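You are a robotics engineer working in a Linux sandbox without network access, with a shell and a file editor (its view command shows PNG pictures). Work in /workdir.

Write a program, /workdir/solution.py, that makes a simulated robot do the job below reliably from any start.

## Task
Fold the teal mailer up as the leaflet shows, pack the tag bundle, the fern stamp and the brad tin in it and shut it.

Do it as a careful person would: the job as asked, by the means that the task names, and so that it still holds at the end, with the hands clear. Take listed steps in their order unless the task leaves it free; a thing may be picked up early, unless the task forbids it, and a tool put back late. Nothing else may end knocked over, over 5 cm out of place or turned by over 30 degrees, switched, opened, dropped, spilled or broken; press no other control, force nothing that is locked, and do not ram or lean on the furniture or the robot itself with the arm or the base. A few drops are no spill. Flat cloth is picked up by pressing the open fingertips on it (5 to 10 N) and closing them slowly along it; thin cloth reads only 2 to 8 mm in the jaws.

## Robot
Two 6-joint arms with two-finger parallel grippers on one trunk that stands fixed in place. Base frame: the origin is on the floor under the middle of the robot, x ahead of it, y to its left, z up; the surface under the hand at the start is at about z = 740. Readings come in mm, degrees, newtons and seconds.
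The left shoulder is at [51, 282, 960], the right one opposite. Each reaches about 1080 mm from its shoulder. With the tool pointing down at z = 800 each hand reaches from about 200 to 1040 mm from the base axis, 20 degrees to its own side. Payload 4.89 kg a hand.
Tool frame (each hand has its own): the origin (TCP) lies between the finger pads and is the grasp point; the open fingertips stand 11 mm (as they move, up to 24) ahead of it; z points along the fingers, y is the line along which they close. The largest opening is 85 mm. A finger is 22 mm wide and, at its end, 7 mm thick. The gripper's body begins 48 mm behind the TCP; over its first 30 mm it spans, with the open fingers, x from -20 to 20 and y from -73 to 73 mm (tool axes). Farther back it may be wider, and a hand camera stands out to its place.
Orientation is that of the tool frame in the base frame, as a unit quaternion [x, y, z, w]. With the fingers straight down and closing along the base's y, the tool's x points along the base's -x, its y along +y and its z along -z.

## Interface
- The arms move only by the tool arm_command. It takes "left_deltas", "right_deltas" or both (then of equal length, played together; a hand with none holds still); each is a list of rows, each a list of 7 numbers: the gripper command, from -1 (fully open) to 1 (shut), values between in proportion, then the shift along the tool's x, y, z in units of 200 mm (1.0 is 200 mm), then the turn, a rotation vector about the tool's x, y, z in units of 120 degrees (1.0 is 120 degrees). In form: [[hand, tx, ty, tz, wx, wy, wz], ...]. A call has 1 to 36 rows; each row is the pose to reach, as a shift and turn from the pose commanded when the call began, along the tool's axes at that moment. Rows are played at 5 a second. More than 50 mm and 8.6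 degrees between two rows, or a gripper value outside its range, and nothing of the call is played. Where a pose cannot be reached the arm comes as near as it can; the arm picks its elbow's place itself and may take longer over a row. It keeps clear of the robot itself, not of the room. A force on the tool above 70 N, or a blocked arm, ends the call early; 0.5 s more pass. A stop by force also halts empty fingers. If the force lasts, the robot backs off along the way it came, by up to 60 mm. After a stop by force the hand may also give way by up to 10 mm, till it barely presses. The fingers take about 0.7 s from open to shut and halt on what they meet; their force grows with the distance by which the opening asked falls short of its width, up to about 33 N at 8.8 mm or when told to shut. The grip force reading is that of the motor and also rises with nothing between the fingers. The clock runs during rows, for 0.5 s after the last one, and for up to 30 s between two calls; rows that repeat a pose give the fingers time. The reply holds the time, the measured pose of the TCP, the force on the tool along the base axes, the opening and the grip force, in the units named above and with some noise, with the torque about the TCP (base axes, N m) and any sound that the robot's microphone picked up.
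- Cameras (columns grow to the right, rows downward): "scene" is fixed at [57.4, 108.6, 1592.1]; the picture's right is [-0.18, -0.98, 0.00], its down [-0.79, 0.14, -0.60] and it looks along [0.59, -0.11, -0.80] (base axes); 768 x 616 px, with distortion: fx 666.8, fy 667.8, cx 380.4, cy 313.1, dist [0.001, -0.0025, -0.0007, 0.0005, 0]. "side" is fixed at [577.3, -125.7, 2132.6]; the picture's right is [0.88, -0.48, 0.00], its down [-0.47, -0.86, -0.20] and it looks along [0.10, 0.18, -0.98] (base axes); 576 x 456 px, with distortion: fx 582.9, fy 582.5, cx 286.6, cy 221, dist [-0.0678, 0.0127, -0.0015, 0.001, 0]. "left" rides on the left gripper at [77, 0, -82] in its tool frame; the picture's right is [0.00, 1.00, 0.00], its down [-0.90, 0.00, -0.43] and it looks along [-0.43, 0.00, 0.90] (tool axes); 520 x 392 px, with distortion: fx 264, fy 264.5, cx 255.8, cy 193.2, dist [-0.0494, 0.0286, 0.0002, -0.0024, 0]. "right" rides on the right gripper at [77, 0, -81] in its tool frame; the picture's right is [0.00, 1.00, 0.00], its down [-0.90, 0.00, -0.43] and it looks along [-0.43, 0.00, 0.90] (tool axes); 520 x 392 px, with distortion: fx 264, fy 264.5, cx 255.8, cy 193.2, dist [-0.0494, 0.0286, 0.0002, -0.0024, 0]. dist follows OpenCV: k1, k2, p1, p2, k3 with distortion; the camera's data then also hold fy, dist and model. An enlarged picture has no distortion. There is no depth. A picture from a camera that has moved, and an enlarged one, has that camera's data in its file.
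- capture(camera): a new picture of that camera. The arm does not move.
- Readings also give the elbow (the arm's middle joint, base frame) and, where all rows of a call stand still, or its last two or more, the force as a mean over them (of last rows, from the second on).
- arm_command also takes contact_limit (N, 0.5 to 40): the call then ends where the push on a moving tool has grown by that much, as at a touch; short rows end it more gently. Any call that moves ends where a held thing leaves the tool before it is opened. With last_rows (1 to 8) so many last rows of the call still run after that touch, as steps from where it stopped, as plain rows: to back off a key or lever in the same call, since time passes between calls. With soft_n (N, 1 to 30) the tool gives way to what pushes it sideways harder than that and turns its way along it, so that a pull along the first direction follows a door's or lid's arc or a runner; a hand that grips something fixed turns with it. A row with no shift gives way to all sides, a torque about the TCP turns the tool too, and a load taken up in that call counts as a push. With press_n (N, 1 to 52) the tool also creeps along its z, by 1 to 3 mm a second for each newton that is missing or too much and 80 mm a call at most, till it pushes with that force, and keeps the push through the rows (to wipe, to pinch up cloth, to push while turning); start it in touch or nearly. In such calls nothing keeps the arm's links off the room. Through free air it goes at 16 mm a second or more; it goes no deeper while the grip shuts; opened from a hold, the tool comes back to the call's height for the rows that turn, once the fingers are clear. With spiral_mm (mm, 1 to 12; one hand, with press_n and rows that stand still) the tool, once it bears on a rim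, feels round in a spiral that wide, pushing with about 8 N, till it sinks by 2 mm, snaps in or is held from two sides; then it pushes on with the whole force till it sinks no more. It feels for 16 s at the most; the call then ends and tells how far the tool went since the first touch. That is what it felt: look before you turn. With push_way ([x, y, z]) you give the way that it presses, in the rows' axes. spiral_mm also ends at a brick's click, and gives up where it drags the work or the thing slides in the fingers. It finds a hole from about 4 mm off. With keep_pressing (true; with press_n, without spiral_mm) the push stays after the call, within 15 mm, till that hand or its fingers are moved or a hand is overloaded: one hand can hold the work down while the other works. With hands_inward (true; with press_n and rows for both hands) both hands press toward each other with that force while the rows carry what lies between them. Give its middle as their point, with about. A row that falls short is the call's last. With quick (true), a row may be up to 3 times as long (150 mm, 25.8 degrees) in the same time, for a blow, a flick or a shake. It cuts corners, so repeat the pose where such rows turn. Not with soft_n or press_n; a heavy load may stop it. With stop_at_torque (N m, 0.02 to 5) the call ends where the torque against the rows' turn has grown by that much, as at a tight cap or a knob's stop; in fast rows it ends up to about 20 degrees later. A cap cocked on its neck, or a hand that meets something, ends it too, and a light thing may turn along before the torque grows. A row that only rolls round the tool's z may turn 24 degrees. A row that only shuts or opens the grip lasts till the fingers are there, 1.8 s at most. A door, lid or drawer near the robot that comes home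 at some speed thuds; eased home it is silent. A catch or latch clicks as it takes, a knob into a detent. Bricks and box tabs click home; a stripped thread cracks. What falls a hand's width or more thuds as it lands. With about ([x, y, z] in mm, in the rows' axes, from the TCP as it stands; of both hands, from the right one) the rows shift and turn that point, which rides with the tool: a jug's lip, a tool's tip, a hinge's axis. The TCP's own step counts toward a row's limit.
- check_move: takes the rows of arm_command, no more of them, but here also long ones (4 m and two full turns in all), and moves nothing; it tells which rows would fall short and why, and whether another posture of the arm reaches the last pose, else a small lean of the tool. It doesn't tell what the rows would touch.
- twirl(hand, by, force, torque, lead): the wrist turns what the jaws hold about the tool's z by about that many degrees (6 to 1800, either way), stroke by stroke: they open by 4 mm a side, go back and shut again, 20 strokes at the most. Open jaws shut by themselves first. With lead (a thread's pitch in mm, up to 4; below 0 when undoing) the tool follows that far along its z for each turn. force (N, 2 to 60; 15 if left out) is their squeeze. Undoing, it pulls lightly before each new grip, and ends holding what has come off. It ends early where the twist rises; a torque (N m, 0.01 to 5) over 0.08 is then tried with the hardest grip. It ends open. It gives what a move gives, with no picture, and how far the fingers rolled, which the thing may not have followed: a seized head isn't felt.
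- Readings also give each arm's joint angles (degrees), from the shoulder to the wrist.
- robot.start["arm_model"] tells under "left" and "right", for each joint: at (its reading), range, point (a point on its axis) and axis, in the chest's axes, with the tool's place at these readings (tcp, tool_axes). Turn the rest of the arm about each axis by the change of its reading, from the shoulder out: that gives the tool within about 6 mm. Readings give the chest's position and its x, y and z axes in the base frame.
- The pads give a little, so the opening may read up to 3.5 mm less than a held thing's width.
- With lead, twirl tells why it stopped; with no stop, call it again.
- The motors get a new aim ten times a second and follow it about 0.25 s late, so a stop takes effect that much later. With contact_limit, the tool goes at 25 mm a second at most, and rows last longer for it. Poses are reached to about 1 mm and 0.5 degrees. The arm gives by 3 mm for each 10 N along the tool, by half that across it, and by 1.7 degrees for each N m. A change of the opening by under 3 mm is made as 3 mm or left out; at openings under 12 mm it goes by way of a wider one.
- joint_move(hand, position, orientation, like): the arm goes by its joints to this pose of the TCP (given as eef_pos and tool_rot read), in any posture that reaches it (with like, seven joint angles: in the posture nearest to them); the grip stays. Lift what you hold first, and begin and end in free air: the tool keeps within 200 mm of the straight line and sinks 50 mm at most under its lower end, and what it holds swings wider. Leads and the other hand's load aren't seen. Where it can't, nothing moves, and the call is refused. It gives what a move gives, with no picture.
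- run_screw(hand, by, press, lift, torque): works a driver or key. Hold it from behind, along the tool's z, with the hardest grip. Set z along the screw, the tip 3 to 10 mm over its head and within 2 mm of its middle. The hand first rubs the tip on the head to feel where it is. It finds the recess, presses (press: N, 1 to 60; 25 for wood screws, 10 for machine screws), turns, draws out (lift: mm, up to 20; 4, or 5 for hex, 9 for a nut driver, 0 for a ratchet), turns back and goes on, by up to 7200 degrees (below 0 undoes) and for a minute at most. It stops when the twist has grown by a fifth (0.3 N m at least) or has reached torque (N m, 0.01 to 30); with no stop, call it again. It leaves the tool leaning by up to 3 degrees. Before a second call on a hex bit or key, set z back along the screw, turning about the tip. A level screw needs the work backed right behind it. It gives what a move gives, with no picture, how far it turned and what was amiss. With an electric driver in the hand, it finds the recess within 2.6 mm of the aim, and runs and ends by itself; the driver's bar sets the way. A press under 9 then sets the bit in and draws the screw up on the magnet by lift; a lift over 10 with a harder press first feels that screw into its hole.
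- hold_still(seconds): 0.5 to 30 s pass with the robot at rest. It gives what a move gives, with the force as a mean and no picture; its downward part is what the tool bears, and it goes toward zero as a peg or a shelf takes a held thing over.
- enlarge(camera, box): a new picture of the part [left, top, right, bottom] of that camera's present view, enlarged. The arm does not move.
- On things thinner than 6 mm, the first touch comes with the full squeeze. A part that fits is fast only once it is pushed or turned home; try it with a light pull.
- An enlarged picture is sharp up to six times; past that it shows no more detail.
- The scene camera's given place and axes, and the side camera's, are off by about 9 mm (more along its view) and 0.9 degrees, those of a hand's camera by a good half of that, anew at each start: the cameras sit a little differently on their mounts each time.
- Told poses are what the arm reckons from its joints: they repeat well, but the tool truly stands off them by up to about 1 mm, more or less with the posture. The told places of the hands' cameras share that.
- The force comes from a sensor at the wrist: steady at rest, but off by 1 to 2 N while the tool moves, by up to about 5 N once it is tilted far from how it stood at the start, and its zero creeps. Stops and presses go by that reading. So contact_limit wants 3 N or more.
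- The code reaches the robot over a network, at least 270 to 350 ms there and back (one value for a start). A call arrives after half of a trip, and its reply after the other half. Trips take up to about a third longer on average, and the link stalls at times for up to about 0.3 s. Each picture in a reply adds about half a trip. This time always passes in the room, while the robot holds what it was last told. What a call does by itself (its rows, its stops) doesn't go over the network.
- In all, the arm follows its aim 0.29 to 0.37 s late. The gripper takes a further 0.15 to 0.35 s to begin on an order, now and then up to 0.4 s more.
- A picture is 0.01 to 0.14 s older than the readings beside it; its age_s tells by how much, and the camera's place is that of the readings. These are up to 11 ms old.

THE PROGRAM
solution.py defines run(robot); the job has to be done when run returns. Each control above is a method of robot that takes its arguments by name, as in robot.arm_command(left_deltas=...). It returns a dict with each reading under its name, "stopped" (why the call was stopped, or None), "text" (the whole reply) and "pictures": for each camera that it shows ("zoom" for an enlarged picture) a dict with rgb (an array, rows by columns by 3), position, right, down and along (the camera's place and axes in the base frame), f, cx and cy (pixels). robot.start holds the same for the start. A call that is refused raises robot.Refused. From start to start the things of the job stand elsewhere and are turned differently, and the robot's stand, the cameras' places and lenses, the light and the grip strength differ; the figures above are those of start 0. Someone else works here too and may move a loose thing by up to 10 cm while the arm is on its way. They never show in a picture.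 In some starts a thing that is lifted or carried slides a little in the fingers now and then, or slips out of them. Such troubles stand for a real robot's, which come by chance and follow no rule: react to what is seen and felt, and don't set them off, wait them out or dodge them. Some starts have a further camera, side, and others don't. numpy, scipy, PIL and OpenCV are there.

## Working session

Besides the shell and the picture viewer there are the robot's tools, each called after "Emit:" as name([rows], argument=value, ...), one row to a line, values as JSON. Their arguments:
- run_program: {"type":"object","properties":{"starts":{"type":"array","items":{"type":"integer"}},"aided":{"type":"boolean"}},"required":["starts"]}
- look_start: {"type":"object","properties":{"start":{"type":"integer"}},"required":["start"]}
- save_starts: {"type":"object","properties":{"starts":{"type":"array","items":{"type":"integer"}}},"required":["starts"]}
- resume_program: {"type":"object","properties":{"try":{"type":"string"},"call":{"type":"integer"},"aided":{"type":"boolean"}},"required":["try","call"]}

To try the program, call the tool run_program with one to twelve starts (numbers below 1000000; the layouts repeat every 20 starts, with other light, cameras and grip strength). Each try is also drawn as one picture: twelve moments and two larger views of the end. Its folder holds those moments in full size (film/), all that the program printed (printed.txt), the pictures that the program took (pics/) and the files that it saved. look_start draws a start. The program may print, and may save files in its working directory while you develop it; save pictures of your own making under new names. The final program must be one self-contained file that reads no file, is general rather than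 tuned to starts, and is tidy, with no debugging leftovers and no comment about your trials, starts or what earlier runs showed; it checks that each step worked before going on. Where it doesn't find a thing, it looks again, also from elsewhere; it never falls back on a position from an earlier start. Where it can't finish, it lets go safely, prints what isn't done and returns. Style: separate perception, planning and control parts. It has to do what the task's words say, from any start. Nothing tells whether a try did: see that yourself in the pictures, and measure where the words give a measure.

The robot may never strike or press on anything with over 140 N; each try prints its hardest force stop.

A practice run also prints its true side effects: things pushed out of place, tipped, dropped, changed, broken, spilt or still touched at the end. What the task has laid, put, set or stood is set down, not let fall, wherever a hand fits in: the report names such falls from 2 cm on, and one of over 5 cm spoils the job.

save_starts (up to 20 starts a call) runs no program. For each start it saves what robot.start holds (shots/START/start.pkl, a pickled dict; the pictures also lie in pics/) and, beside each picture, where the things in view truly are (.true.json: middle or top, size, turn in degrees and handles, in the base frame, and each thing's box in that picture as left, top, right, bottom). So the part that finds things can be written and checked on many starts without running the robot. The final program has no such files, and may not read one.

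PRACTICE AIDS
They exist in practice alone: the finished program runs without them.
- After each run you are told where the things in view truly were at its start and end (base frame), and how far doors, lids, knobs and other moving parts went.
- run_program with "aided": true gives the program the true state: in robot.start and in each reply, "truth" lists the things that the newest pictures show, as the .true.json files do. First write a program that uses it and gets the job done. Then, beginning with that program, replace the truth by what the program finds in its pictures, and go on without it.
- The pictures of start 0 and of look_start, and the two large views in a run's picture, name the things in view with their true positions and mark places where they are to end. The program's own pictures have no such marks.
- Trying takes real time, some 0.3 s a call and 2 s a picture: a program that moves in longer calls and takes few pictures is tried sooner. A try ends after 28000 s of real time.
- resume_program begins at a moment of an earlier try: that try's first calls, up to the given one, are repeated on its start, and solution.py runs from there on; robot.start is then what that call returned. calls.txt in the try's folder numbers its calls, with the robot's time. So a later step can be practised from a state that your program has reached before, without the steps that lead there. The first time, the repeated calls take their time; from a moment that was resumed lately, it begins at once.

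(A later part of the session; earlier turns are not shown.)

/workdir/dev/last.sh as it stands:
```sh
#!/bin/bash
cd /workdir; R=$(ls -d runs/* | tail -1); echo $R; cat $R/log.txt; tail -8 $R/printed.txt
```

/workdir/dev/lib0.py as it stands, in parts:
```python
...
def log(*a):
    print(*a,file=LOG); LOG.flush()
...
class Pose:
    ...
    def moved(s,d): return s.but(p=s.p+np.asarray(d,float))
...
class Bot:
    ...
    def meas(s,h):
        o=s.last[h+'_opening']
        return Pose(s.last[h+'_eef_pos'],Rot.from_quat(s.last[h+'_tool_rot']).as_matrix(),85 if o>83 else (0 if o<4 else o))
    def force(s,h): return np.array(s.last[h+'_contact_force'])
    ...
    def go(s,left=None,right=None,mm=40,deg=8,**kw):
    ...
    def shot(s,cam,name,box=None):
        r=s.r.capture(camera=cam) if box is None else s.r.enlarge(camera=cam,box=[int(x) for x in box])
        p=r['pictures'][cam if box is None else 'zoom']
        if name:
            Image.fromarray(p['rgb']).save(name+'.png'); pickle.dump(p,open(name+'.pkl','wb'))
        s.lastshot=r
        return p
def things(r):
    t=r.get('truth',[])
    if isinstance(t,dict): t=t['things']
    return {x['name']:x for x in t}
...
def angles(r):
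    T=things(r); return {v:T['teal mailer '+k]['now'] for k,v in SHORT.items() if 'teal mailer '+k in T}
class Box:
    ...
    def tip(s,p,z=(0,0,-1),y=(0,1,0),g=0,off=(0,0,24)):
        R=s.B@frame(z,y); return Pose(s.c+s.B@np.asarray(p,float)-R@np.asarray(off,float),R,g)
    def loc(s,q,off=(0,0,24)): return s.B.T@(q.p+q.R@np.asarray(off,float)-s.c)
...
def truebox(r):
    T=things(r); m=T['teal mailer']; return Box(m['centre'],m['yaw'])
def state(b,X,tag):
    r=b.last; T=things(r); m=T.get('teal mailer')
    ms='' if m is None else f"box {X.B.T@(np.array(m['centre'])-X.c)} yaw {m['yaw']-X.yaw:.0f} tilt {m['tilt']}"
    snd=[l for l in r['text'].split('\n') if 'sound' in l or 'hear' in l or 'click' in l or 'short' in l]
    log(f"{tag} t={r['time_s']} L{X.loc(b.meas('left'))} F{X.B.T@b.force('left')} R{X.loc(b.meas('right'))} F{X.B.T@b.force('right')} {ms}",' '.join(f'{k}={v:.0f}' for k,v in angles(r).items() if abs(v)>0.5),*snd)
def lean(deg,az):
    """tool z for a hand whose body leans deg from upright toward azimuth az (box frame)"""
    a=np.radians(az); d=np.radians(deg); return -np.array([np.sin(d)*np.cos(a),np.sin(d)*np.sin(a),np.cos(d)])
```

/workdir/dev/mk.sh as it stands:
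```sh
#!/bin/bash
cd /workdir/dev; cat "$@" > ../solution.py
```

```bash
cd /workdir/dev; cat > e6.py <<'EOF'
def run(robot):
    b=Bot(robot); X=truebox(robot.start)
    zl=lean(25,160)
    hold=lambda h:X.tip([-20,15,h],zl,[0,1,0])
    z,y,g,off=lean(3.5,270),[0,1,0],85,(0,-42.5,11)
    P=lambda v,h:X.tip([40,v,h],z,y,g,off)
    b.go(left=hold(100),right=P(-125,100)); 
    b.go(left=hold(10),right=P(-125,10)); 
    b.go(left=[hold(8)]*6,press_n=35,keep_pressing=True,push_way=list(b.cmd['left'].R.T@[0,0,-1])); state(b,X,'press')
    b.shot('scene',None)
    def st(tag): log(tag,X.loc(b.meas('right'),off),X.B.T@b.force('right'),np.array(things(b.last)['teal mailer']['centre']),angles(b.last).get('F'))
    b.go(right=[P(-125,3),P(-125,0),P(-125,-1),P(-125,-1)]); st('down')
    b.go(right=[P(-121,-1),P(-119,-1),P(-117,-1),P(-116,-1),P(-116,-1)]); st('in')
    for h in [0,1,2,3,4,5,6,8,10,13,16,20,25,30,35,40,45,50]:
        t=np.arcsin(h/67)
        b.go(right=[P(-116+67*(1-np.cos(t)),h)]*2); st(f'h{h}')
    b.shot('scene',None)
    b.go(right=[P(-130,50)]*2); st('away')
EOF
./mk.sh lib0.py e6.py
```

```text
(no output)
```

Emit:
run_program(starts=[0], aided=true)

```text
start 0: the program ran to its end; ended at 39 s after 26 calls; force stops 0; side effects: swap box is still touched; picture: runs/011_start0/film.png
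truly, at the start (base frame, mm): teal mailer middle [528.0, 232.0, 741.0], turned -49.0 degrees; tag bundle middle [777.0, -167.0, 748.0], turned -110.0 degrees; teal mailer inside top [531.0, 234.0, 743.0], turned -49.0 degrees; fern stamp middle [681.0, -19.0, 748.0], turned -99.0 degrees; brad tin middle [754.0, -53.0, 748.0], turned -142.0 degrees; teal mailer back wall middle [592.0, 287.0, 741.0], turned to -0.0 degrees (shut 90.0, open 0.0); teal mailer right back ear middle [661.0, 205.0, 741.0], turned to 0.0 degrees (shut 90.0, open 0.0); teal mailer left back ear middle [521.0, 368.0, 741.0], turned to 0.0 degrees (shut 90.0, open 0.0); teal mailer front wall middle [464.0, 177.0, 741.0], turned to 0.0 degrees (shut 90.0, open 0.0); teal mailer right outer wall middle [607.0, 139.0, 741.0], turned to -0.0 degrees (shut 90.0, open 0.0); teal mailer left outer wall middle [448.0, 324.0, 741.0], turned to -0.0 degrees (shut 90.0, open 0.0); teal mailer lid middle [656.0, 342.0, 741.0], turned to -0.0 degrees (shut 90.0, open 0.0); teal mailer right front ear middle [534.0, 96.0, 741.0], turned to -0.0 degrees (shut 90.0, open 0.0); teal mailer right wall top middle [631.0, 111.0, 741.0], turned to -0.0 degrees (shut 90.0, open 0.0); teal mailer left front ear middle [394.0, 259.0, 741.0], turned to -0.0 degrees (shut 90.0, open 0.0); teal mailer right lid wing middle [721.0, 264.0, 741.0], turned to 0.0 degrees (shut 90.0, open 0.0)
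truly, at the end (base frame, mm): teal mailer middle [529.0, 232.0, 741.0], turned -49.0 degrees; tag bundle middle [777.0, -167.0, 748.0], turned -110.0 degrees; teal mailer inside top [532.0, 235.0, 743.0], turned -49.0 degrees; fern stamp middle [681.0, -19.0, 748.0], turned -99.0 degrees; brad tin middle [754.0, -53.0, 748.0], turned -142.0 degrees; teal mailer front wall middle [465.0, 177.0, 741.0], turned to 0.0 degrees (shut 90.0, open 0.0); teal mailer back wall middle [593.0, 288.0, 741.0], turned to 0.0 degrees (shut 90.0, open 0.0); teal mailer right front ear middle [536.0, 96.0, 742.0], turned to 0.0 degrees (shut 90.0, open 0.0); teal mailer left outer wall middle [449.0, 325.0, 742.0], turned to 0.1 degrees (shut 90.0, open 0.0); teal mailer left back ear middle [522.0, 368.0, 742.0], turned to 0.0 degrees (shut 90.0, open 0.0); teal mailer left front ear middle [395.0, 259.0, 742.0], turned to 0.0 degrees (shut 90.0, open 0.0); teal mailer left wall top middle [425.0, 353.0, 742.0], turned to -0.0 degrees (shut 90.0, open 0.0); teal mailer right outer wall middle [608.0, 140.0, 741.0], turned to 0.0 degrees (shut 90.0, open 0.0); teal mailer right back ear middle [662.0, 205.0, 742.0], turned to 0.0 degrees (shut 90.0, open 0.0); teal mailer lid middle [657.0, 342.0, 742.0], turned to -0.0 degrees (shut 90.0, open 0.0); teal mailer right wall top middle [632.0, 112.0, 742.0], turned to -0.0 degrees (shut 90.0, open 0.0)
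truly, parts that move: teal mailer back wall turns from 90 (shut) to 0 (open) degrees: -0 at the start, -0 to 0.1 on the way, 0 at the end; teal mailer right back ear turns from 90 (shut) to 0 (open) degrees: 0 at the start, 0 to 0 on the way, 0 at the end; teal mailer left back ear turns from 90 (shut) to 0 (open) degrees: 0 at the start, 0 to 0 on the way, 0 at the end; teal mailer front wall turns from 90 (shut) to 0 (open) degrees: 0 at the start, 0 to 8 on the way, 0 at the end; teal mailer right outer wall turns from 90 (shut) to 0 (open) degrees: -0 at the start, -0 to -0 on the way, 0 at the end; teal mailer left outer wall turns from 90 (shut) to 0 (open) degrees: -0 at the start, -0 to 0.1 on the way, 0.1 at the end; teal mailer lid turns from 90 (shut) to 0 (open) degrees: -0 at the start, -0 to -0 on the way, -0 at the end; teal mailer right front ear turns from 90 (shut) to 0 (open) degrees: -0 at the start, -0 to -0 on the way, 0 at the end
```

```bash
/workdir/dev/last.sh | grep -v STOP | sed 's/ L\[[^]]*\]//'
```

```text
runs/011_start0
press t=6.8 F[-3.1 -7.  36.1] R[ 39.8 -82.2   0.2] F[-0.3 -0.   0. ] box [0. 0. 1.] yaw 0 tilt 0 
down [  39.3 -125.4   -0.2] [ 0.2 -0.1  0. ] [528. 232. 741.] 0.0
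in [  40.  -117.7   -0.1] [ 0.2 -5.2  1.3] [528. 232. 741.] 0.0
h0 [  40.1 -117.6   -0.1] [ 1.6 -6.   0.1] [528. 232. 741.] 0.0
h1 [  40.  -117.4    1.1] [ 1.6 -6.1 -0.5] [528. 232. 741.] 1.2
h2 [  40.1 -117.3    2.1] [ 1.5 -6.1 -0.7] [528. 232. 741.] 1.9
h3 [  40.2 -117.3    2.9] [ 0.1 -4.  -0.9] [528. 232. 741.] 2.6
h4 [  40.1 -117.2    3.7] [ 1.5 -5.6 -1.1] [528. 232. 741.] 3.3
h5 [  40.3 -117.2    4.9] [-0.2 -3.4 -1.4] [528. 232. 741.] 4.3
h6 [  40.2 -116.9    5.5] [-0.1 -3.2 -1.5] [529. 232. 741.] 4.9
h8 [  40.1 -116.8    7.1] [-0.  -2.9 -1.8] [529. 232. 741.] 6.2
h10 [  40.1 -116.5    9.3] [ 1.2 -3.6 -1.8] [529. 232. 741.] 8.0
h13 [  39.4 -114.8   13.5] [-0.4  0.  -0.4] [529. 232. 741.] 0.0
h16 [  39.4 -114.    16.7] [-0.1  0.1 -0.2] [529. 232. 741.] 0.0
h20 [  39.5 -113.3   20.6] [ 0.1  0.  -0.6] [529. 232. 741.] 0.0
h25 [  39.8 -111.4   25.9] [-0.6  0.1 -0.3] [529. 232. 741.] 0.0
h30 [  39.5 -109.4   30.9] [-0.2  0.1 -0.4] [529. 232. 741.] 0.0
h35 [  39.7 -106.2   35.9] [ 0.  -0.1 -0.4] [529. 232. 741.] 0.0
h40 [  39.8 -102.5   41.1] [-0.1 -0.  -0.3] [529. 232. 741.] 0.0
h45 [ 39.9 -98.6  45.7] [-0.2 -0.1 -0.2] [529. 232. 741.] 0.0
h50 [ 39.6 -94.   50.4] [-0.3 -0.2 -0.5] [529. 232. 741.] 0.0
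away [  39.6 -129.5   50.2] [-0.4  0.  -0.3] [529. 232. 741.] 0.0
```

```bash
cd /workdir/dev; cat > e6.py <<'EOF'
def run(robot):
    b=Bot(robot); X=truebox(robot.start)
    zl=lean(30,150)
    hold=lambda h:X.tip([-10,25,h],zl,[0,1,0])
    z,y,g,off=lean(3.5,270),[0,1,0],85,(0,-42.5,11)
    P=lambda v,h:X.tip([28,v,h],z,y,g,off)
    b.go(left=hold(100),right=P(-125,100)); 
    b.go(left=hold(10),right=P(-125,10)); 
    b.go(left=[hold(8)]*6,press_n=40,keep_pressing=True,push_way=list(b.cmd['left'].R.T@[0,0,-1])); state(b,X,'press')
    b.shot('scene',None)
    def st(tag): log(tag,X.loc(b.meas('right'),off),X.B.T@b.force('right'),np.array(things(b.last)['teal mailer']['centre']),angles(b.last).get('F'))
    b.go(right=[P(-125,3),P(-125,0),P(-125,-1),P(-125,-1)]); st('down')
    b.go(right=[P(-121,-1),P(-119,-1),P(-117,-1),P(-115,-1),P(-114,-1),P(-114,-1)]); st('in')
    for h in [2,5,8,11,14,17,20,25,30,35,40,45,50]:
        t=np.arcsin(h/67)
        b.go(right=[P(-114+min(h,20)/20+67*(1-np.cos(t)),h)]*2); st(f'h{h}')
    b.shot('scene','s1')
    for v in (-96,-100,-104,-108,-115,-130):
        b.go(right=[P(v,50)]*2); st('away')
    b.shot('scene','s2')
EOF
./mk.sh lib0.py e6.py
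```

```text
(no output)
```

Emit:
run_program(starts=[0], aided=true)

```text
start 0: the program ran to its end; ended at 39 s after 27 calls; force stops 0; side effects: swap box is still touched; picture: runs/012_start0/film.png
truly, at the start (base frame, mm): teal mailer middle [528.0, 232.0, 741.0], turned -49.0 degrees; tag bundle middle [777.0, -167.0, 748.0], turned -110.0 degrees; teal mailer inside top [531.0, 234.0, 743.0], turned -49.0 degrees; fern stamp middle [681.0, -19.0, 748.0], turned -99.0 degrees; brad tin middle [754.0, -53.0, 748.0], turned -142.0 degrees; teal mailer back wall middle [592.0, 287.0, 741.0], turned to -0.0 degrees (shut 90.0, open 0.0); teal mailer right back ear middle [661.0, 205.0, 741.0], turned to 0.0 degrees (shut 90.0, open 0.0); teal mailer left back ear middle [521.0, 368.0, 741.0], turned to 0.0 degrees (shut 90.0, open 0.0); teal mailer front wall middle [464.0, 177.0, 741.0], turned to 0.0 degrees (shut 90.0, open 0.0); teal mailer right outer wall middle [607.0, 139.0, 741.0], turned to -0.0 degrees (shut 90.0, open 0.0); teal mailer left outer wall middle [448.0, 324.0, 741.0], turned to -0.0 degrees (shut 90.0, open 0.0); teal mailer lid middle [656.0, 342.0, 741.0], turned to -0.0 degrees (shut 90.0, open 0.0); teal mailer right front ear middle [534.0, 96.0, 741.0], turned to -0.0 degrees (shut 90.0, open 0.0); teal mailer right wall top middle [631.0, 111.0, 741.0], turned to -0.0 degrees (shut 90.0, open 0.0); teal mailer left front ear middle [394.0, 259.0, 741.0], turned to -0.0 degrees (shut 90.0, open 0.0); teal mailer right lid wing middle [721.0, 264.0, 741.0], turned to 0.0 degrees (shut 90.0, open 0.0)
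truly, at the end (base frame, mm): teal mailer middle [529.0, 232.0, 741.0], turned -49.0 degrees; tag bundle middle [777.0, -167.0, 748.0], turned -110.0 degrees; teal mailer inside top [532.0, 235.0, 743.0], turned -49.0 degrees; fern stamp middle [681.0, -19.0, 748.0], turned -99.0 degrees; brad tin middle [754.0, -53.0, 748.0], turned -142.0 degrees; teal mailer front wall middle [466.0, 178.0, 752.0], turned to 17.7 degrees (shut 90.0, open 0.0); teal mailer back wall middle [593.0, 288.0, 741.0], turned to 0.0 degrees (shut 90.0, open 0.0); teal mailer right front ear middle [537.0, 97.0, 751.0], turned to -0.0 degrees (shut 90.0, open 0.0); teal mailer left back ear middle [522.0, 368.0, 742.0], turned to 0.1 degrees (shut 90.0, open 0.0); teal mailer left outer wall middle [449.0, 325.0, 742.0], turned to 0.1 degrees (shut 90.0, open 0.0); teal mailer lid middle [656.0, 343.0, 742.0], turned to -0.0 degrees (shut 90.0, open 0.0); teal mailer right back ear middle [663.0, 206.0, 742.0], turned to 0.0 degrees (shut 90.0, open 0.0); teal mailer left front ear middle [397.0, 260.0, 751.0], turned to 0.0 degrees (shut 90.0, open 0.0); teal mailer left wall top middle [425.0, 353.0, 742.0], turned to -0.0 degrees (shut 90.0, open 0.0); teal mailer right outer wall middle [609.0, 140.0, 742.0], turned to 0.0 degrees (shut 90.0, open 0.0); teal mailer left lid wing middle [590.0, 419.0, 742.0], turned to 0.0 degrees (shut 90.0, open 0.0)
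truly, parts that move: teal mailer back wall turns from 90 (shut) to 0 (open) degrees: -0 at the start, -0 to -0 on the way, 0 at the end; teal mailer right back ear turns from 90 (shut) to 0 (open) degrees: 0 at the start, 0 to 0 on the way, 0 at the end; teal mailer left back ear turns from 90 (shut) to 0 (open) degrees: 0 at the start, 0 to 0.1 on the way, 0.1 at the end; teal mailer front wall turns from 90 (shut) to 0 (open) degrees: 0 at the start, 0 to 42.6 on the way, 17.7 at the end; teal mailer right outer wall turns from 90 (shut) to 0 (open) degrees: -0 at the start, -0 to -0 on the way, 0 at the end; teal mailer left outer wall turns from 90 (shut) to 0 (open) degrees: -0 at the start, -0 to 0.1 on the way, 0.1 at the end; teal mailer lid turns from 90 (shut) to 0 (open) degrees: -0 at the start, -0 to -0 on the way, -0 at the end; teal mailer right front ear turns from 90 (shut) to 0 (open) degrees: -0 at the start, -0 to -0 on the way, -0 at the end
```

```bash
/workdir/dev/last.sh | grep -v STOP | sed 's/ L\[[^]]*\]//'
```

```text
runs/012_start0
press t=6.5 F[-5.5 -5.1 39.7] R[ 28.1 -82.1   0.1] F[-0.2 -0.1 -0.5] box [0. 0. 1.] yaw 0 tilt 0 
down [  27.8 -124.9   -0.4] [ 0.  -0.4  0. ] [528. 232. 741.] -0.0
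in [  28.  -117.7   -0.3] [-0.2 -9.9  2.1] [528. 232. 741.] -0.0
h2 [  28.2 -117.4    1.7] [ 1.3 -7.6 -0.3] [528. 232. 741.] 1.7
h5 [  28.3 -117.3    4.7] [ 1.7 -8.5 -0.4] [528. 232. 741.] 4.2
h8 [  28.1 -116.5    7.6] [ 1.6 -8.7 -0.8] [528. 232. 741.] 6.8
h11 [  28.4 -115.8   10.3] [ 1.6 -9.2 -0.6] [528. 232. 741.] 9.3
h14 [  28.3 -115.1   13.3] [ 1.5 -8.8 -1.6] [528. 232. 741.] 11.9
h17 [  28.3 -114.7   16. ] [ 1.2 -8.5 -1.8] [529. 232. 741.] 14.2
h20 [  28.4 -113.6   19. ] [ 1.5 -8.5 -1.5] [529. 232. 741.] 16.9
h25 [  28.5 -111.6   24.2] [ 1.4 -8.3 -1.2] [529. 232. 741.] 21.6
h30 [  28.4 -109.1   29.5] [ 1.5 -8.5  0. ] [529. 232. 741.] 26.6
h35 [  28.4 -105.5   35.7] [ 1.3 -8.   0.8] [529. 232. 741.] 32.6
h40 [  28.1 -102.1   40.4] [ 2.  -5.8  0.4] [529. 232. 741.] 37.2
h45 [ 28.1 -97.7  45.9] [ 0.9 -5.3  0.2] [529. 232. 741.] 42.6
h50 [ 27.7 -91.   50.8] [-0.4  0.  -0.1] [529. 232. 741.] 17.7
away [ 28.  -96.5  50.5] [-0.3  0.4 -0.2] [529. 232. 741.] 17.7
away [ 27.5 -99.9  50.9] [-0.4 -0.  -0.2] [529. 232. 741.] 17.7
away [  27.9 -104.1   50.2] [-0.3  0.1 -0.2] [529. 232. 741.] 17.7
away [  28.  -108.6   50.6] [-0.1  0.3 -0.4] [529. 232. 741.] 17.7
away [  27.8 -114.9   50.3] [-0.1  0.2 -0.6] [529. 232. 741.] 17.7
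away [  28.1 -130.4   50.8] [-0.3  0.1 -0.1] [529. 232. 741.] 17.7
```

```bash
cd /workdir/dev; cat > e7.py <<'EOF'
def run(robot):
    b=Bot(robot); X=Box([529,232],-49)
    def P(a,r=52):
        t=np.radians(a); d=np.array([0,-np.cos(t),np.sin(t)]); n=np.array([0,np.sin(t),np.cos(t)])
        p=np.array([45,-51.5,1.5])+r*d-1.5*n
        return X.tip(p,lean(np.clip(130-a,0,60) if a>70 else 60,270),[0,1,0],0,(0,6,24))
    def st(tag): log(tag,b.last['time_s'],X.B.T@b.force('right'),np.array(things(b.last)['teal mailer']['centre']),angles(b.last).get('F'))
    b.go(right=[P(14,85).moved([0,0,40]),P(14,85),P(14,60)]); st('under')
    a0=15
    for a in [60,90,110,130,150]:
        b.go(right=[P(x) for x in np.arange(a0,a+1,5)]); st(f'push{a}')
        a0=a-50
        b.go(right=[P(x) for x in np.arange(a,max(a0,15)-1,-5)]); st(f'  free')
        a0=max(a0,15)
        if a in (90,130):
            b.last=robot.hold_still(seconds=20); st('  later')
    b.shot('scene','s1')
EOF
./mk.sh lib0.py e7.py
```

```text
(no output)
```

Emit:
resume_program(try="012_start0", call=27, aided=true)

```text
start 0: the program ran to its end; ended at 117 s after 14 calls; force stops 1, the hardest at 70 N; side effects: swap box is still touched; picture: runs/013_start0/film.png
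truly, at the start (base frame, mm): teal mailer middle [528.0, 232.0, 741.0], turned -49.0 degrees; tag bundle middle [777.0, -167.0, 748.0], turned -110.0 degrees; teal mailer inside top [531.0, 234.0, 743.0], turned -49.0 degrees; fern stamp middle [681.0, -19.0, 748.0], turned -99.0 degrees; brad tin middle [754.0, -53.0, 748.0], turned -142.0 degrees; teal mailer back wall middle [592.0, 287.0, 741.0], turned to -0.0 degrees (shut 90.0, open 0.0); teal mailer right back ear middle [661.0, 205.0, 741.0], turned to 0.0 degrees (shut 90.0, open 0.0); teal mailer left back ear middle [521.0, 368.0, 741.0], turned to 0.0 degrees (shut 90.0, open 0.0); teal mailer front wall middle [464.0, 177.0, 741.0], turned to 0.0 degrees (shut 90.0, open 0.0); teal mailer right outer wall middle [607.0, 139.0, 741.0], turned to -0.0 degrees (shut 90.0, open 0.0); teal mailer left outer wall middle [448.0, 324.0, 741.0], turned to -0.0 degrees (shut 90.0, open 0.0); teal mailer lid middle [656.0, 342.0, 741.0], turned to -0.0 degrees (shut 90.0, open 0.0); teal mailer right front ear middle [534.0, 96.0, 741.0], turned to -0.0 degrees (shut 90.0, open 0.0); teal mailer right wall top middle [631.0, 111.0, 741.0], turned to -0.0 degrees (shut 90.0, open 0.0); teal mailer left front ear middle [394.0, 259.0, 741.0], turned to -0.0 degrees (shut 90.0, open 0.0); teal mailer right lid wing middle [721.0, 264.0, 741.0], turned to 0.0 degrees (shut 90.0, open 0.0)
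truly, at the end (base frame, mm): teal mailer middle [548.0, 250.0, 741.0], turned -41.0 degrees; tag bundle middle [777.0, -167.0, 748.0], turned -110.0 degrees; teal mailer inside top [551.0, 253.0, 743.0], turned -41.0 degrees; fern stamp middle [681.0, -19.0, 748.0], turned -99.0 degrees; brad tin middle [754.0, -53.0, 748.0], turned -142.0 degrees; teal mailer front wall middle [495.0, 190.0, 757.0], turned to 27.3 degrees (shut 90.0, open 0.0); teal mailer back wall middle [605.0, 314.0, 741.0], turned to 0.0 degrees (shut 90.0, open 0.0); teal mailer right front ear middle [577.0, 119.0, 756.0], turned to -0.0 degrees (shut 90.0, open 0.0); teal mailer left outer wall middle [457.0, 331.0, 742.0], turned to 0.6 degrees (shut 90.0, open 0.0); teal mailer left back ear middle [523.0, 384.0, 742.0], turned to 0.1 degrees (shut 90.0, open 0.0); teal mailer left front ear middle [415.0, 261.0, 756.0], turned to 0.0 degrees (shut 90.0, open 0.0); teal mailer left wall top middle [429.0, 355.0, 742.0], turned to -0.2 degrees (shut 90.0, open 0.0); teal mailer right outer wall middle [640.0, 170.0, 742.0], turned to 0.4 degrees (shut 90.0, open 0.0); teal mailer right back ear middle [684.0, 242.0, 742.0], turned to 0.2 degrees (shut 90.0, open 0.0); teal mailer lid middle [659.0, 377.0, 741.0], turned to -0.0 degrees (shut 90.0, open 0.0); teal mailer right wall top middle [668.0, 146.0, 742.0], turned to -0.1 degrees (shut 90.0, open 0.0)
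truly, parts that move: teal mailer back wall turns from 90 (shut) to 0 (open) degrees: -0 at the start, -0 to 0.7 on the way, 0 at the end; teal mailer right back ear turns from 90 (shut) to 0 (open) degrees: 0 at the start, 0 to 0.3 on the way, 0.2 at the end; teal mailer left back ear turns from 90 (shut) to 0 (open) degrees: 0 at the start, 0 to 0.1 on the way, 0.1 at the end; teal mailer front wall turns from 90 (shut) to 0 (open) degrees: 0 at the start, 0 to 58.9 on the way, 27.3 at the end; teal mailer right outer wall turns from 90 (shut) to 0 (open) degrees: -0 at the start, -0 to 0.4 on the way, 0.4 at the end; teal mailer left outer wall turns from 90 (shut) to 0 (open) degrees: -0 at the start, -0 to 0.6 on the way, 0.6 at the end; teal mailer lid turns from 90 (shut) to 0 (open) degrees: -0 at the start, -0 to -0 on the way, -0 at the end; teal mailer right front ear turns from 90 (shut) to 0 (open) degrees: -0 at the start, -0 to -0 on the way, -0 at the end
```

```bash
/workdir/dev/last.sh | sed 's/ L\[[^]]*\]//'
```

```text
runs/013_start0
under 41.4 [-0.  -2.6 -0.1] [529. 233. 741.] 17.6
STOP stopped in row 3 (left hand): the force on the tool passed its limit at 70 N (the readings are from after the stop); the commanded pose is now the measured one
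push60 42.8 [-1.6  2.  -2.4] [531. 235. 741.] 19.4
  free 45.9 [-1.4  2.4 -1.4] [538. 241. 741.] 19.5
push90 50.1 [-0.3 -1.4 -2.9] [548. 250. 742.] 58.9
  free 53.3 [-1.7  1.7 -2. ] [549. 251. 741.] 27.4
  later 74.1 [-1.8  1.9 -2.2] [548. 251. 741.] 27.4
push110 78.1 [-1.1  0.8 -1. ] [548. 251. 741.] 27.4
  free 81.3 [-1.8  2.2 -2. ] [548. 251. 741.] 27.4
push130 85.3 [-0.1 -0.1 -0.3] [548. 251. 741.] 27.4
  free 88.4 [-1.6  2.2 -2. ] [548. 251. 741.] 27.4
  later 109.3 [-1.5  2.  -1.6] [548. 250. 741.] 27.4
push150 113.2 [-0.4 -0.   0.2] [548. 250. 741.] 27.3
  free 116.4 [-1.   1.4 -1.2] [548. 250. 741.] 27.3
```

View /workdir/runs/013_start0/film.png

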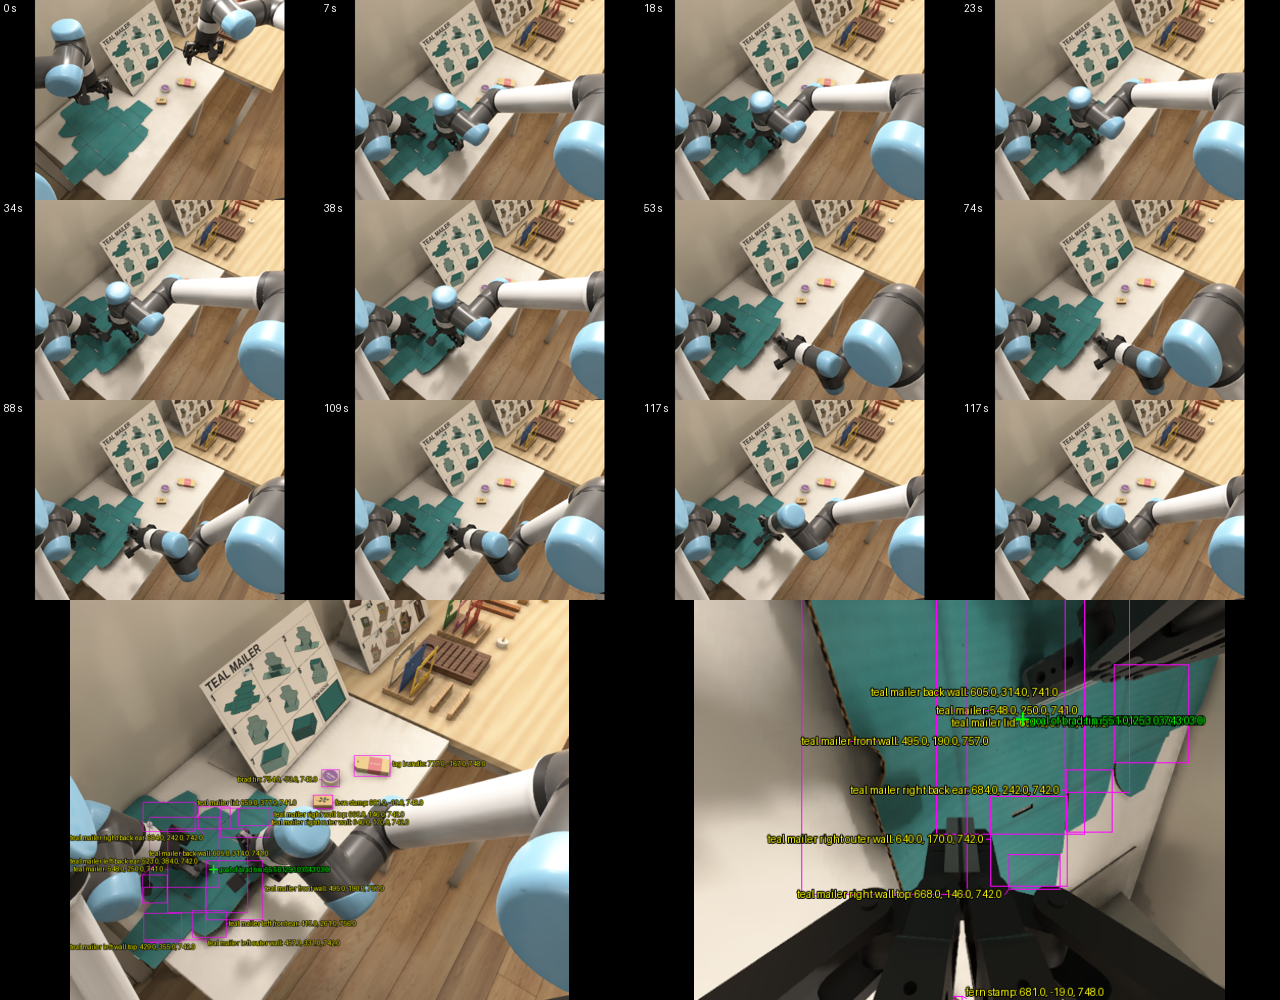

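```bash
cd /workdir; ls runs/013_start0/film; python3 -c "
from PIL import Image; import glob
for f in sorted(glob.glob('runs/013_start0/film/*'))[:3]+['runs/013_start0/film.png']: print(f,Image.open(f).size)"; tail -16 runs/013_start0/calls.txt
```

```text
00_0s.png
01_7s.png
02_18s.png
03_23s.png
04_34s.png
05_38s.png
06_53s.png
07_74s.png
08_88s.png
09_109s.png
10_117s.png
11_117s.png
runs/013_start0/film/00_0s.png (640, 400)
runs/013_start0/film/01_7s.png (640, 400)
runs/013_start0/film/02_18s.png (640, 400)
runs/013_start0/film.png (1280, 1000)
26 37.9 s arm_command
27 38.3 s capture
28 41.4 s arm_command
29 42.8 s arm_command
30 45.9 s arm_command
31 50.1 s arm_command
32 53.3 s arm_command
33 74.1 s hold_still
34 78.1 s arm_command
35 81.3 s arm_command
36 85.3 s arm_command
37 88.4 s arm_command
38 109.3 s hold_still
39 113.2 s arm_command
40 116.4 s arm_command
41 116.7 s capture
```

```bash
cd /workdir/dev; cat > e7.py <<'EOF'
def run(robot):
    b=Bot(robot); X=truebox(robot.start)
    zl=lean(30,150)
    hold=lambda h:X.tip([-30,38,h],zl,[0,1,0])
    z,y,g,off=lean(3.5,270),[0,1,0],85,(0,-42.5,11)
    Q=lambda v,h:X.tip([28,v,h],z,y,g,off)
    b.go(left=hold(100),right=Q(-125,100)); 
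    b.go(left=hold(10),right=Q(-125,10)); 
    b.go(left=[hold(8)]*6,press_n=28,keep_pressing=True,push_way=list(b.cmd['left'].R.T@[0,0,-1])); state(b,X,'press')
    b.shot('scene',None)
    def st(tag): log(tag,b.last['time_s'],X.B.T@b.force('right'),X.B.T@b.force('left'),np.array(things(b.last)['teal mailer']['centre']),angles(b.last).get('F'))
    b.go(right=[Q(-125,3),Q(-125,0),Q(-125,-1),Q(-121,-1),Q(-119,-1),Q(-117,-1),Q(-115,-1),Q(-114,-1),Q(-114,-1)]); st('in')
    b.go(right=[Q(-114+min(h,20)/20+67*(1-np.cos(np.arcsin(h/67))),h) for h in [2,5,8,11,14,17,20,25,30,35,40,45]]); st('lift')
    b.go(right=[Q(-130,45),Q(-130,70)]); st('free')
    def P(a,r=52):
        t=np.radians(a); d=np.array([0,-np.cos(t),np.sin(t)]); n=np.array([0,np.sin(t),np.cos(t)])
        p=np.array([45,-51.5,1.5])+r*d-1.5*n
        return X.tip(p,lean(np.clip(130-a,0,60),270),[-1,0,0],0,(-11,0,24))
    b.go(right=[P(14,85).moved([0,0,40]),P(14,85),P(14,60)]); st('under')
    a0=15
    for a in [60,90,110,130,150,165,90,130,165]:
        b.go(right=[P(x) for x in np.arange(a0,a+1,5)]); st(f'push{a}')
        a0=max(15,int(a*0.1)*5-15)
        b.go(right=[P(x) for x in np.arange(a,a0-1,-5)]); st(f'  free')
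        if a in (110,):
            b.last=robot.hold_still(seconds=20); st('  later')
    b.go(right=[P(x) for x in np.arange(a0,166,5)]); st(f'push')
    b.last=robot.hold_still(seconds=20); st('  held')
    b.go(right=[P(x) for x in np.arange(165,60,-5)]); st(f'free')
    b.shot('scene','s1')
EOF
./mk.sh lib0.py e7.py
```

```text
(no output)
```

Emit:
run_program(starts=[0], aided=true)

```text
start 0: the program ran to its end; ended at 150 s after 31 calls; force stops 0; side effects: swap box is still touched; picture: runs/014_start0/film.png
truly, at the start (base frame, mm): teal mailer middle [528.0, 232.0, 741.0], turned -49.0 degrees; tag bundle middle [777.0, -167.0, 748.0], turned -110.0 degrees; teal mailer inside top [531.0, 234.0, 743.0], turned -49.0 degrees; fern stamp middle [681.0, -19.0, 748.0], turned -99.0 degrees; brad tin middle [754.0, -53.0, 748.0], turned -142.0 degrees; teal mailer back wall middle [592.0, 287.0, 741.0], turned to -0.0 degrees (shut 90.0, open 0.0); teal mailer right back ear middle [661.0, 205.0, 741.0], turned to 0.0 degrees (shut 90.0, open 0.0); teal mailer left back ear middle [521.0, 368.0, 741.0], turned to 0.0 degrees (shut 90.0, open 0.0); teal mailer front wall middle [464.0, 177.0, 741.0], turned to 0.0 degrees (shut 90.0, open 0.0); teal mailer right outer wall middle [607.0, 139.0, 741.0], turned to -0.0 degrees (shut 90.0, open 0.0); teal mailer left outer wall middle [448.0, 324.0, 741.0], turned to -0.0 degrees (shut 90.0, open 0.0); teal mailer lid middle [656.0, 342.0, 741.0], turned to -0.0 degrees (shut 90.0, open 0.0); teal mailer right front ear middle [534.0, 96.0, 741.0], turned to -0.0 degrees (shut 90.0, open 0.0); teal mailer right wall top middle [631.0, 111.0, 741.0], turned to -0.0 degrees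 (shut 90.0, open 0.0); teal mailer left front ear middle [394.0, 259.0, 741.0], turned to -0.0 degrees (shut 90.0, open 0.0); teal mailer right lid wing middle [721.0, 264.0, 741.0], turned to 0.0 degrees (shut 90.0, open 0.0)
truly, at the end (base frame, mm): teal mailer middle [537.0, 235.0, 741.0], turned -44.0 degrees; tag bundle middle [777.0, -167.0, 748.0], turned -110.0 degrees; teal mailer inside top [539.0, 238.0, 743.0], turned -44.0 degrees; fern stamp middle [681.0, -19.0, 748.0], turned -99.0 degrees; brad tin middle [754.0, -53.0, 748.0], turned -142.0 degrees; teal mailer back wall middle [596.0, 296.0, 742.0], turned to 0.1 degrees (shut 90.0, open 0.0); teal mailer front wall middle [502.0, 199.0, 775.0], turned to 91.7 degrees (shut 90.0, open 0.0); teal mailer left back ear middle [517.0, 370.0, 742.0], turned to 0.1 degrees (shut 90.0, open 0.0); teal mailer right front ear middle [569.0, 118.0, 774.0], turned to -29.0 degrees (shut 90.0, open 0.0); teal mailer left outer wall middle [449.0, 320.0, 742.0], turned to 0.1 degrees (shut 90.0, open 0.0); teal mailer left front ear middle [418.0, 263.0, 774.0], turned to -29.0 degrees (shut 90.0, open 0.0); teal mailer left wall top middle [422.0, 345.0, 742.0], turned to -0.0 degrees (shut 90.0, open 0.0); teal mailer lid middle [653.0, 356.0, 742.0], turned to -0.1 degrees (shut 90.0, open 0.0); teal mailer left lid wing middle [580.0, 427.0, 742.0], turned to -0.0 degrees (shut 90.0, open 0.0); teal mailer right outer wall middle [624.0, 150.0, 742.0], turned to 0.0 degrees (shut 90.0, open 0.0); teal mailer right back ear middle [672.0, 221.0, 742.0], turned to 0.0 degrees (shut 90.0, open 0.0)
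truly, parts that move: teal mailer back wall turns from 90 (shut) to 0 (open) degrees: -0 at the start, -0 to 0.2 on the way, 0.1 at the end; teal mailer right back ear turns from 90 (shut) to 0 (open) degrees: 0 at the start, 0 to 0 on the way, 0 at the end; teal mailer left back ear turns from 90 (shut) to 0 (open) degrees: 0 at the start, 0 to 0.1 on the way, 0.1 at the end; teal mailer front wall turns from 90 (shut) to 0 (open) degrees: 0 at the start, 0 to 153.4 on the way, 91.7 at the end; teal mailer right outer wall turns from 90 (shut) to 0 (open) degrees: -0 at the start, -0 to 0.4 on the way, 0 at the end; teal mailer left outer wall turns from 90 (shut) to 0 (open) degrees: -0 at the start, -0 to 0.2 on the way, 0.1 at the end; teal mailer lid turns from 90 (shut) to 0 (open) degrees: -0 at the start, -0.1 to -0 on the way, -0.1 at the end; teal mailer right front ear turns from 90 (shut) to 0 (open) degrees: -0 at the start, -52.9 to -0 on the way, -29 at the end
```

```bash
/workdir/dev/last.sh | sed 's/ L\[[^]]*\]//'
```

```text
runs/014_start0
press t=6.8 F[-1.8 -5.2 27.3] R[ 27.7 -81.8  -0.1] F[-0.3 -0.1 -0.2] box [0. 0. 1.] yaw 0 tilt 0 
in 10.1 [ 1.2 -7.9  1.6] [-1.9 -2.7 26.7] [529. 232. 741.] -0.0
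lift 13.4 [-0.1 -0.3 -0.6] [-1.3 -1.8 29.2] [530. 233. 741.] 11.0
free 15.7 [-0.2  0.1 -0.2] [-1.1 -2.1 29.5] [530. 233. 741.] 11.0
under 19.6 [-1.3 -8.5  5.6] [-0.8 -1.1 28.5] [530. 233. 741.] 11.1
push60 22.6 [  8.3 -22.5  13.2] [-6.9  9.7 27.6] [535. 237. 741.] 40.4
  free 25.6 [ 2.6 -0.2  7.3] [-6.8  8.5 29. ] [535. 237. 741.] 7.2
push90 29.7 [  0.3 -14.9  28.8] [-6.4 11.5 27.4] [536. 238. 741.] 67.6
  free 33.2 [ 2.  -2.6  0.4] [-6.7 10.2 28.8] [536. 238. 741.] 15.5
push110 37.6 [-6.1 -5.6 35. ] [-5.6 11.5 27.2] [537. 238. 741.] 86.2
  free 41.5 [ 3.5 -6.8  3.3] [-6.3 10.1 28.5] [537. 238. 741.] 23.6
  later 62.4 [ 3.5 -6.8  3.3] [-5.8  9.8 28.5] [537. 238. 741.] 23.6
push130 67.2 [-8.7  6.2 38.6] [-4.3  9.4 27.4] [537. 238. 741.] 104.6
  free 71.6 [  4.3 -10.5   6.9] [-5.3  9.4 28.5] [537. 237. 741.] 33.0
push150 76.7 [-0.3 -2.2  7.4] [-3.   6.3 28.6] [537. 236. 741.] 137.6
  free 81.5 [-1.4  2.2 -2. ] [-3.6  5.8 29.2] [537. 236. 741.] 71.7
push165 86.8 [-0.4 -8.7 19.1] [-4.   5.5 28.7] [537. 236. 741.] 146.9
  free 92.2 [-1.3  2.  -2. ] [-4.2  5.2 27.1] [537. 236. 741.] 80.4
push90 94.3 [-1.4  1.7 -2. ] [-3.7  4.8 27.2] [537. 236. 741.] 80.4
  free 97.9 [-1.6  2.2 -1.8] [-3.4  4.7 27. ] [536. 236. 741.] 80.4
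push130 103.1 [ 0.2 -1.8  0.7] [-2.9  4.3 27.4] [536. 236. 741.] 117.0
  free 107.5 [-1.4  2.2 -1.7] [-3.5  4.1 27.7] [536. 236. 741.] 80.4
push165 113.2 [-0.6 -8.6 15.9] [-3.   4.8 26.8] [536. 235. 741.] 148.8
  free 118.4 [-1.6  2.  -2. ] [-2.3  3.  27.9] [536. 235. 741.] 84.2
push 123.6 [-1.4 -7.3 15.2] [-1.7  3.6 26.9] [536. 235. 741.] 149.5
  held 144.4 [-1.8 -2.1  9.5] [-1.3  3.  26.8] [537. 235. 741.] 153.4
free 149.6 [-1.5  2.4 -2. ] [-1.4  2.2 27.5] [537. 235. 741.] 91.7
```

```bash
cd /workdir/dev; cat > e8.py <<'EOF'
def run(robot):
    b=Bot(robot); X=truebox(robot.start)
    hold=lambda h:X.tip([-50,40,h],lean(30,90),[-1,0,0],60,(0,0,19))
    hold=lambda h:X.tip([-60,42,h],lean(25,180),[0,1,0],60,(0,0,19))
    off=(0,-42.5,11)
    Q=lambda v,h,l=3.5:X.tip([45,v,h],lean(l,270),[0,1,0],85,off)
    b.go(left=hold(100),right=Q(-125,100)); 
    b.go(left=hold(10),right=Q(-125,10)); 
    b.go(left=[hold(8)]*6,press_n=28,keep_pressing=True,push_way=list(b.cmd['left'].R.T@[0,0,-1])); state(b,X,'press')
    b.shot('scene',None)
    def st(tag): 
        a=angles(b.last); log(tag,b.last['time_s'],X.B.T@b.force('right'),X.B.T@b.force('left'),np.array(things(b.last)['teal mailer']['centre']),a.get('F'),a.get('eRF'))
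    b.go(right=[Q(-125,3),Q(-125,0),Q(-125,-1),Q(-121,-1),Q(-119,-1),Q(-117,-1),Q(-115,-1),Q(-114,-1),Q(-114,-1)]); st('in')
    b.go(right=[Q(-114+min(h,20)/20+67*(1-np.cos(np.arcsin(h/67))),h) for h in [2,5,8,11,14,17,20,25,30,35,40]]); st('lift')
    b.go(right=[Q(-130,40),Q(-130,10)]); st('free')
    def P(a):
        t=np.radians(a)
        if a<=90: return Q(-51.5-67*np.cos(t)-1.5*np.sin(t)+(2 if a<50 else 0),max(2,67*np.sin(t)-14))
        return Q(-51.5-54*np.cos(t)-1.5*np.sin(t),1.5+54*np.sin(t)-1.5*np.cos(t))
    b.go(right=[Q(-122,2)]+[P(a) for a in range(15,91,5)]); st('90')
    b.go(right=[P(a) for a in range(90,29,-5)]); st(' free')
    b.go(right=[P(a) for a in range(30,91,5)]); st('90')
    b.go(right=[P(a) for a in range(90,29,-5)]); st(' free')
    b.go(right=[P(a) for a in range(30,91,5)]); st('90')
    b.last=robot.hold_still(seconds=20); st('  held')
    b.go(right=[P(a) for a in range(90,29,-5)]); st(' free')
    b.last=robot.hold_still(seconds=20); st('  waited')
    b.go(right=[P(a) for a in range(30,136,5)]); st('135')
    b.go(right=[P(a) for a in range(135,54,-5)]); st(' free')
    # push it back with the inner finger
    def I(a,r=50):
        t=np.radians(a); return Q(-51.5-r*np.cos(t)+1.5*np.sin(t)-92,1.5+r*np.sin(t)+1.5*np.cos(t)-5.5*0,0)
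    b.go(right=[I(85)])
    for a in (50,30,10):
        b.go(right=[I(x) for x in range(85,a-1,-5)]); st(f'back{a}')
        b.go(right=[I(x) for x in range(a,86,5)]); st(f' free')
EOF
./mk.sh lib0.py e8.py
```

```text
(no output)
```

Emit:
run_program(starts=[0], aided=true)

```text
start 0: the program ran to its end; ended at 110 s after 24 calls; force stops 0; side effects: swap box is still touched; swap box back is still touched; picture: runs/015_start0/film.png
truly, at the start (base frame, mm): teal mailer middle [528.0, 232.0, 741.0], turned -49.0 degrees; tag bundle middle [777.0, -167.0, 748.0], turned -110.0 degrees; teal mailer inside top [531.0, 234.0, 743.0], turned -49.0 degrees; fern stamp middle [681.0, -19.0, 748.0], turned -99.0 degrees; brad tin middle [754.0, -53.0, 748.0], turned -142.0 degrees; teal mailer back wall middle [592.0, 287.0, 741.0], turned to -0.0 degrees (shut 90.0, open 0.0); teal mailer right back ear middle [661.0, 205.0, 741.0], turned to 0.0 degrees (shut 90.0, open 0.0); teal mailer left back ear middle [521.0, 368.0, 741.0], turned to 0.0 degrees (shut 90.0, open 0.0); teal mailer front wall middle [464.0, 177.0, 741.0], turned to 0.0 degrees (shut 90.0, open 0.0); teal mailer right outer wall middle [607.0, 139.0, 741.0], turned to -0.0 degrees (shut 90.0, open 0.0); teal mailer left outer wall middle [448.0, 324.0, 741.0], turned to -0.0 degrees (shut 90.0, open 0.0); teal mailer lid middle [656.0, 342.0, 741.0], turned to -0.0 degrees (shut 90.0, open 0.0); teal mailer right front ear middle [534.0, 96.0, 741.0], turned to -0.0 degrees (shut 90.0, open 0.0); teal mailer right wall top middle [631.0, 111.0, 741.0], turned to -0.0 degrees (shut 90.0, open 0.0); teal mailer left front ear middle [394.0, 259.0, 741.0],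 turned to -0.0 degrees (shut 90.0, open 0.0); teal mailer right lid wing middle [721.0, 264.0, 741.0], turned to 0.0 degrees (shut 90.0, open 0.0)
truly, at the end (base frame, mm): teal mailer middle [528.0, 232.0, 741.0], turned -49.0 degrees; tag bundle middle [777.0, -167.0, 748.0], turned -110.0 degrees; teal mailer inside top [531.0, 235.0, 743.0], turned -49.0 degrees; fern stamp middle [681.0, -19.0, 748.0], turned -99.0 degrees; brad tin middle [754.0, -53.0, 748.0], turned -142.0 degrees; teal mailer left back ear middle [521.0, 368.0, 742.0], turned to 0.1 degrees (shut 90.0, open 0.0); teal mailer left outer wall middle [448.0, 325.0, 742.0], turned to 0.1 degrees (shut 90.0, open 0.0); teal mailer front wall middle [464.0, 177.0, 742.0], turned to 0.0 degrees (shut 90.0, open 0.0); teal mailer back wall middle [592.0, 288.0, 741.0], turned to 0.0 degrees (shut 90.0, open 0.0); teal mailer right front ear middle [534.0, 96.0, 742.0], turned to -0.0 degrees (shut 90.0, open 0.0); teal mailer left wall top middle [424.0, 353.0, 742.0], turned to -0.0 degrees (shut 90.0, open 0.0); teal mailer left lid wing middle [589.0, 419.0, 742.0], turned to 0.1 degrees (shut 90.0, open 0.0); teal mailer left front ear middle [394.0, 259.0, 742.0], turned to 0.0 degrees (shut 90.0, open 0.0); teal mailer left inner wall middle [401.0, 380.0, 742.0], turned to -0.0 degrees (shut 90.0, open 0.0); teal mailer right outer wall middle [607.0, 139.0, 742.0], turned to -0.0 degrees (shut 90.0, open 0.0); teal mailer lid middle [656.0, 342.0, 741.0], turned to 0.0 degrees (shut 90.0, open 0.0)
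truly, parts that move: teal mailer back wall turns from 90 (shut) to 0 (open) degrees: -0 at the start, -0 to -0 on the way, 0 at the end; teal mailer right back ear turns from 90 (shut) to 0 (open) degrees: 0 at the start, 0 to 0 on the way, 0 at the end; teal mailer left back ear turns from 90 (shut) to 0 (open) degrees: 0 at the start, 0 to 0.1 on the way, 0.1 at the end; teal mailer front wall turns from 90 (shut) to 0 (open) degrees: 0 at the start, 0 to 0 on the way, 0 at the end; teal mailer right outer wall turns from 90 (shut) to 0 (open) degrees: -0 at the start, -0 to -0 on the way, -0 at the end; teal mailer left outer wall turns from 90 (shut) to 0 (open) degrees: -0 at the start, -0 to 0.1 on the way, 0.1 at the end; teal mailer lid turns from 90 (shut) to 0 (open) degrees: -0 at the start, -0 to -0 on the way, 0 at the end; teal mailer right front ear turns from 90 (shut) to 0 (open) degrees: -0 at the start, -0 to -0 on the way, -0 at the end
```

```bash
/workdir/dev/last.sh | sed 's/ L\[[^]]*\]//'
```

```text
runs/015_start0
press t=6.7 F[ 1.4 -1.  28.5] R[ 44.6 -81.8   0.1] F[ 0.1  0.1 -0.3] box [0. 0. 1.] yaw 0 tilt 0 
in 10.0 [-0.2 -3.6  4.7] [ 1.7 -0.8 28.3] [528. 232. 741.] -0.0 -0.0
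lift 13.1 [-0.1  0.2 -0.6] [ 1.7 -0.7 28.3] [528. 232. 741.] 0.0 -0.0
free 14.5 [-0.2  0.5  0. ] [ 1.1 -0.9 28.8] [528. 232. 741.] 0.0 -0.0
90 18.9 [-0.2 -0.2 -0.5] [ 1.6 -0.9 28.7] [528. 232. 741.] 0.0 -0.0
 free 22.4 [-0.4 -0.2 -0.2] [ 1.1 -0.8 28.7] [528. 232. 741.] 0.0 -0.0
90 26.0 [-0.1 -0.3 -0.2] [ 1.6 -1.1 28.7] [528. 232. 741.] 0.0 -0.0
 free 29.6 [ 0.   0.  -0.2] [ 1.3 -0.6 28.6] [528. 232. 741.] 0.0 -0.0
90 33.1 [-0.5 -0.1 -0.4] [ 1.6 -0.9 28.5] [528. 232. 741.] 0.0 -0.0
  held 54.0 [-0.4  0.1 -0.2] [ 1.3 -1.  28.4] [528. 232. 741.] 0.0 -0.0
 free 57.5 [-0.6 -0.  -0.4] [ 1.  -0.6 28.5] [528. 232. 741.] 0.0 -0.0
  waited 78.4 [-0.5  0.3  0. ] [ 1.3 -1.  28.2] [528. 232. 741.] 0.0 -0.0
135 83.8 [-0.2  0.2  0. ] [ 1.2 -1.  28.3] [528. 232. 741.] 0.0 None
 free 88.2 [-0.1  0.2 -0.2] [ 1.1 -0.1 27.6] [528. 232. 741.] 0.0 -0.0
back50 92.2 [0.3 0.2 0. ] [ 0.9 -0.6 27.7] [528. 232. 741.] 0.0 -0.0
 free 94.7 [-0.1 -0.2 -0.1] [ 1.  -0.9 28.2] [528. 232. 741.] 0.0 -0.0
back30 98.1 [ 0.2 -0.1  0.3] [ 0.8 -0.6 28.3] [528. 232. 741.] 0.0 -0.0
 free 101.5 [-0.1 -0.2 -0.1] [ 0.9 -0.9 28.4] [528. 232. 741.] 0.0 -0.0
back10 105.6 [-0.5  0.  -0.1] [ 1.  -0.5 28. ] [528. 232. 741.] 0.0 -0.0
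 free 109.8 [-0.1 -0.2 -0.3] [ 1.3 -0.8 28.2] [528. 232. 741.] 0.0 -0.0
```

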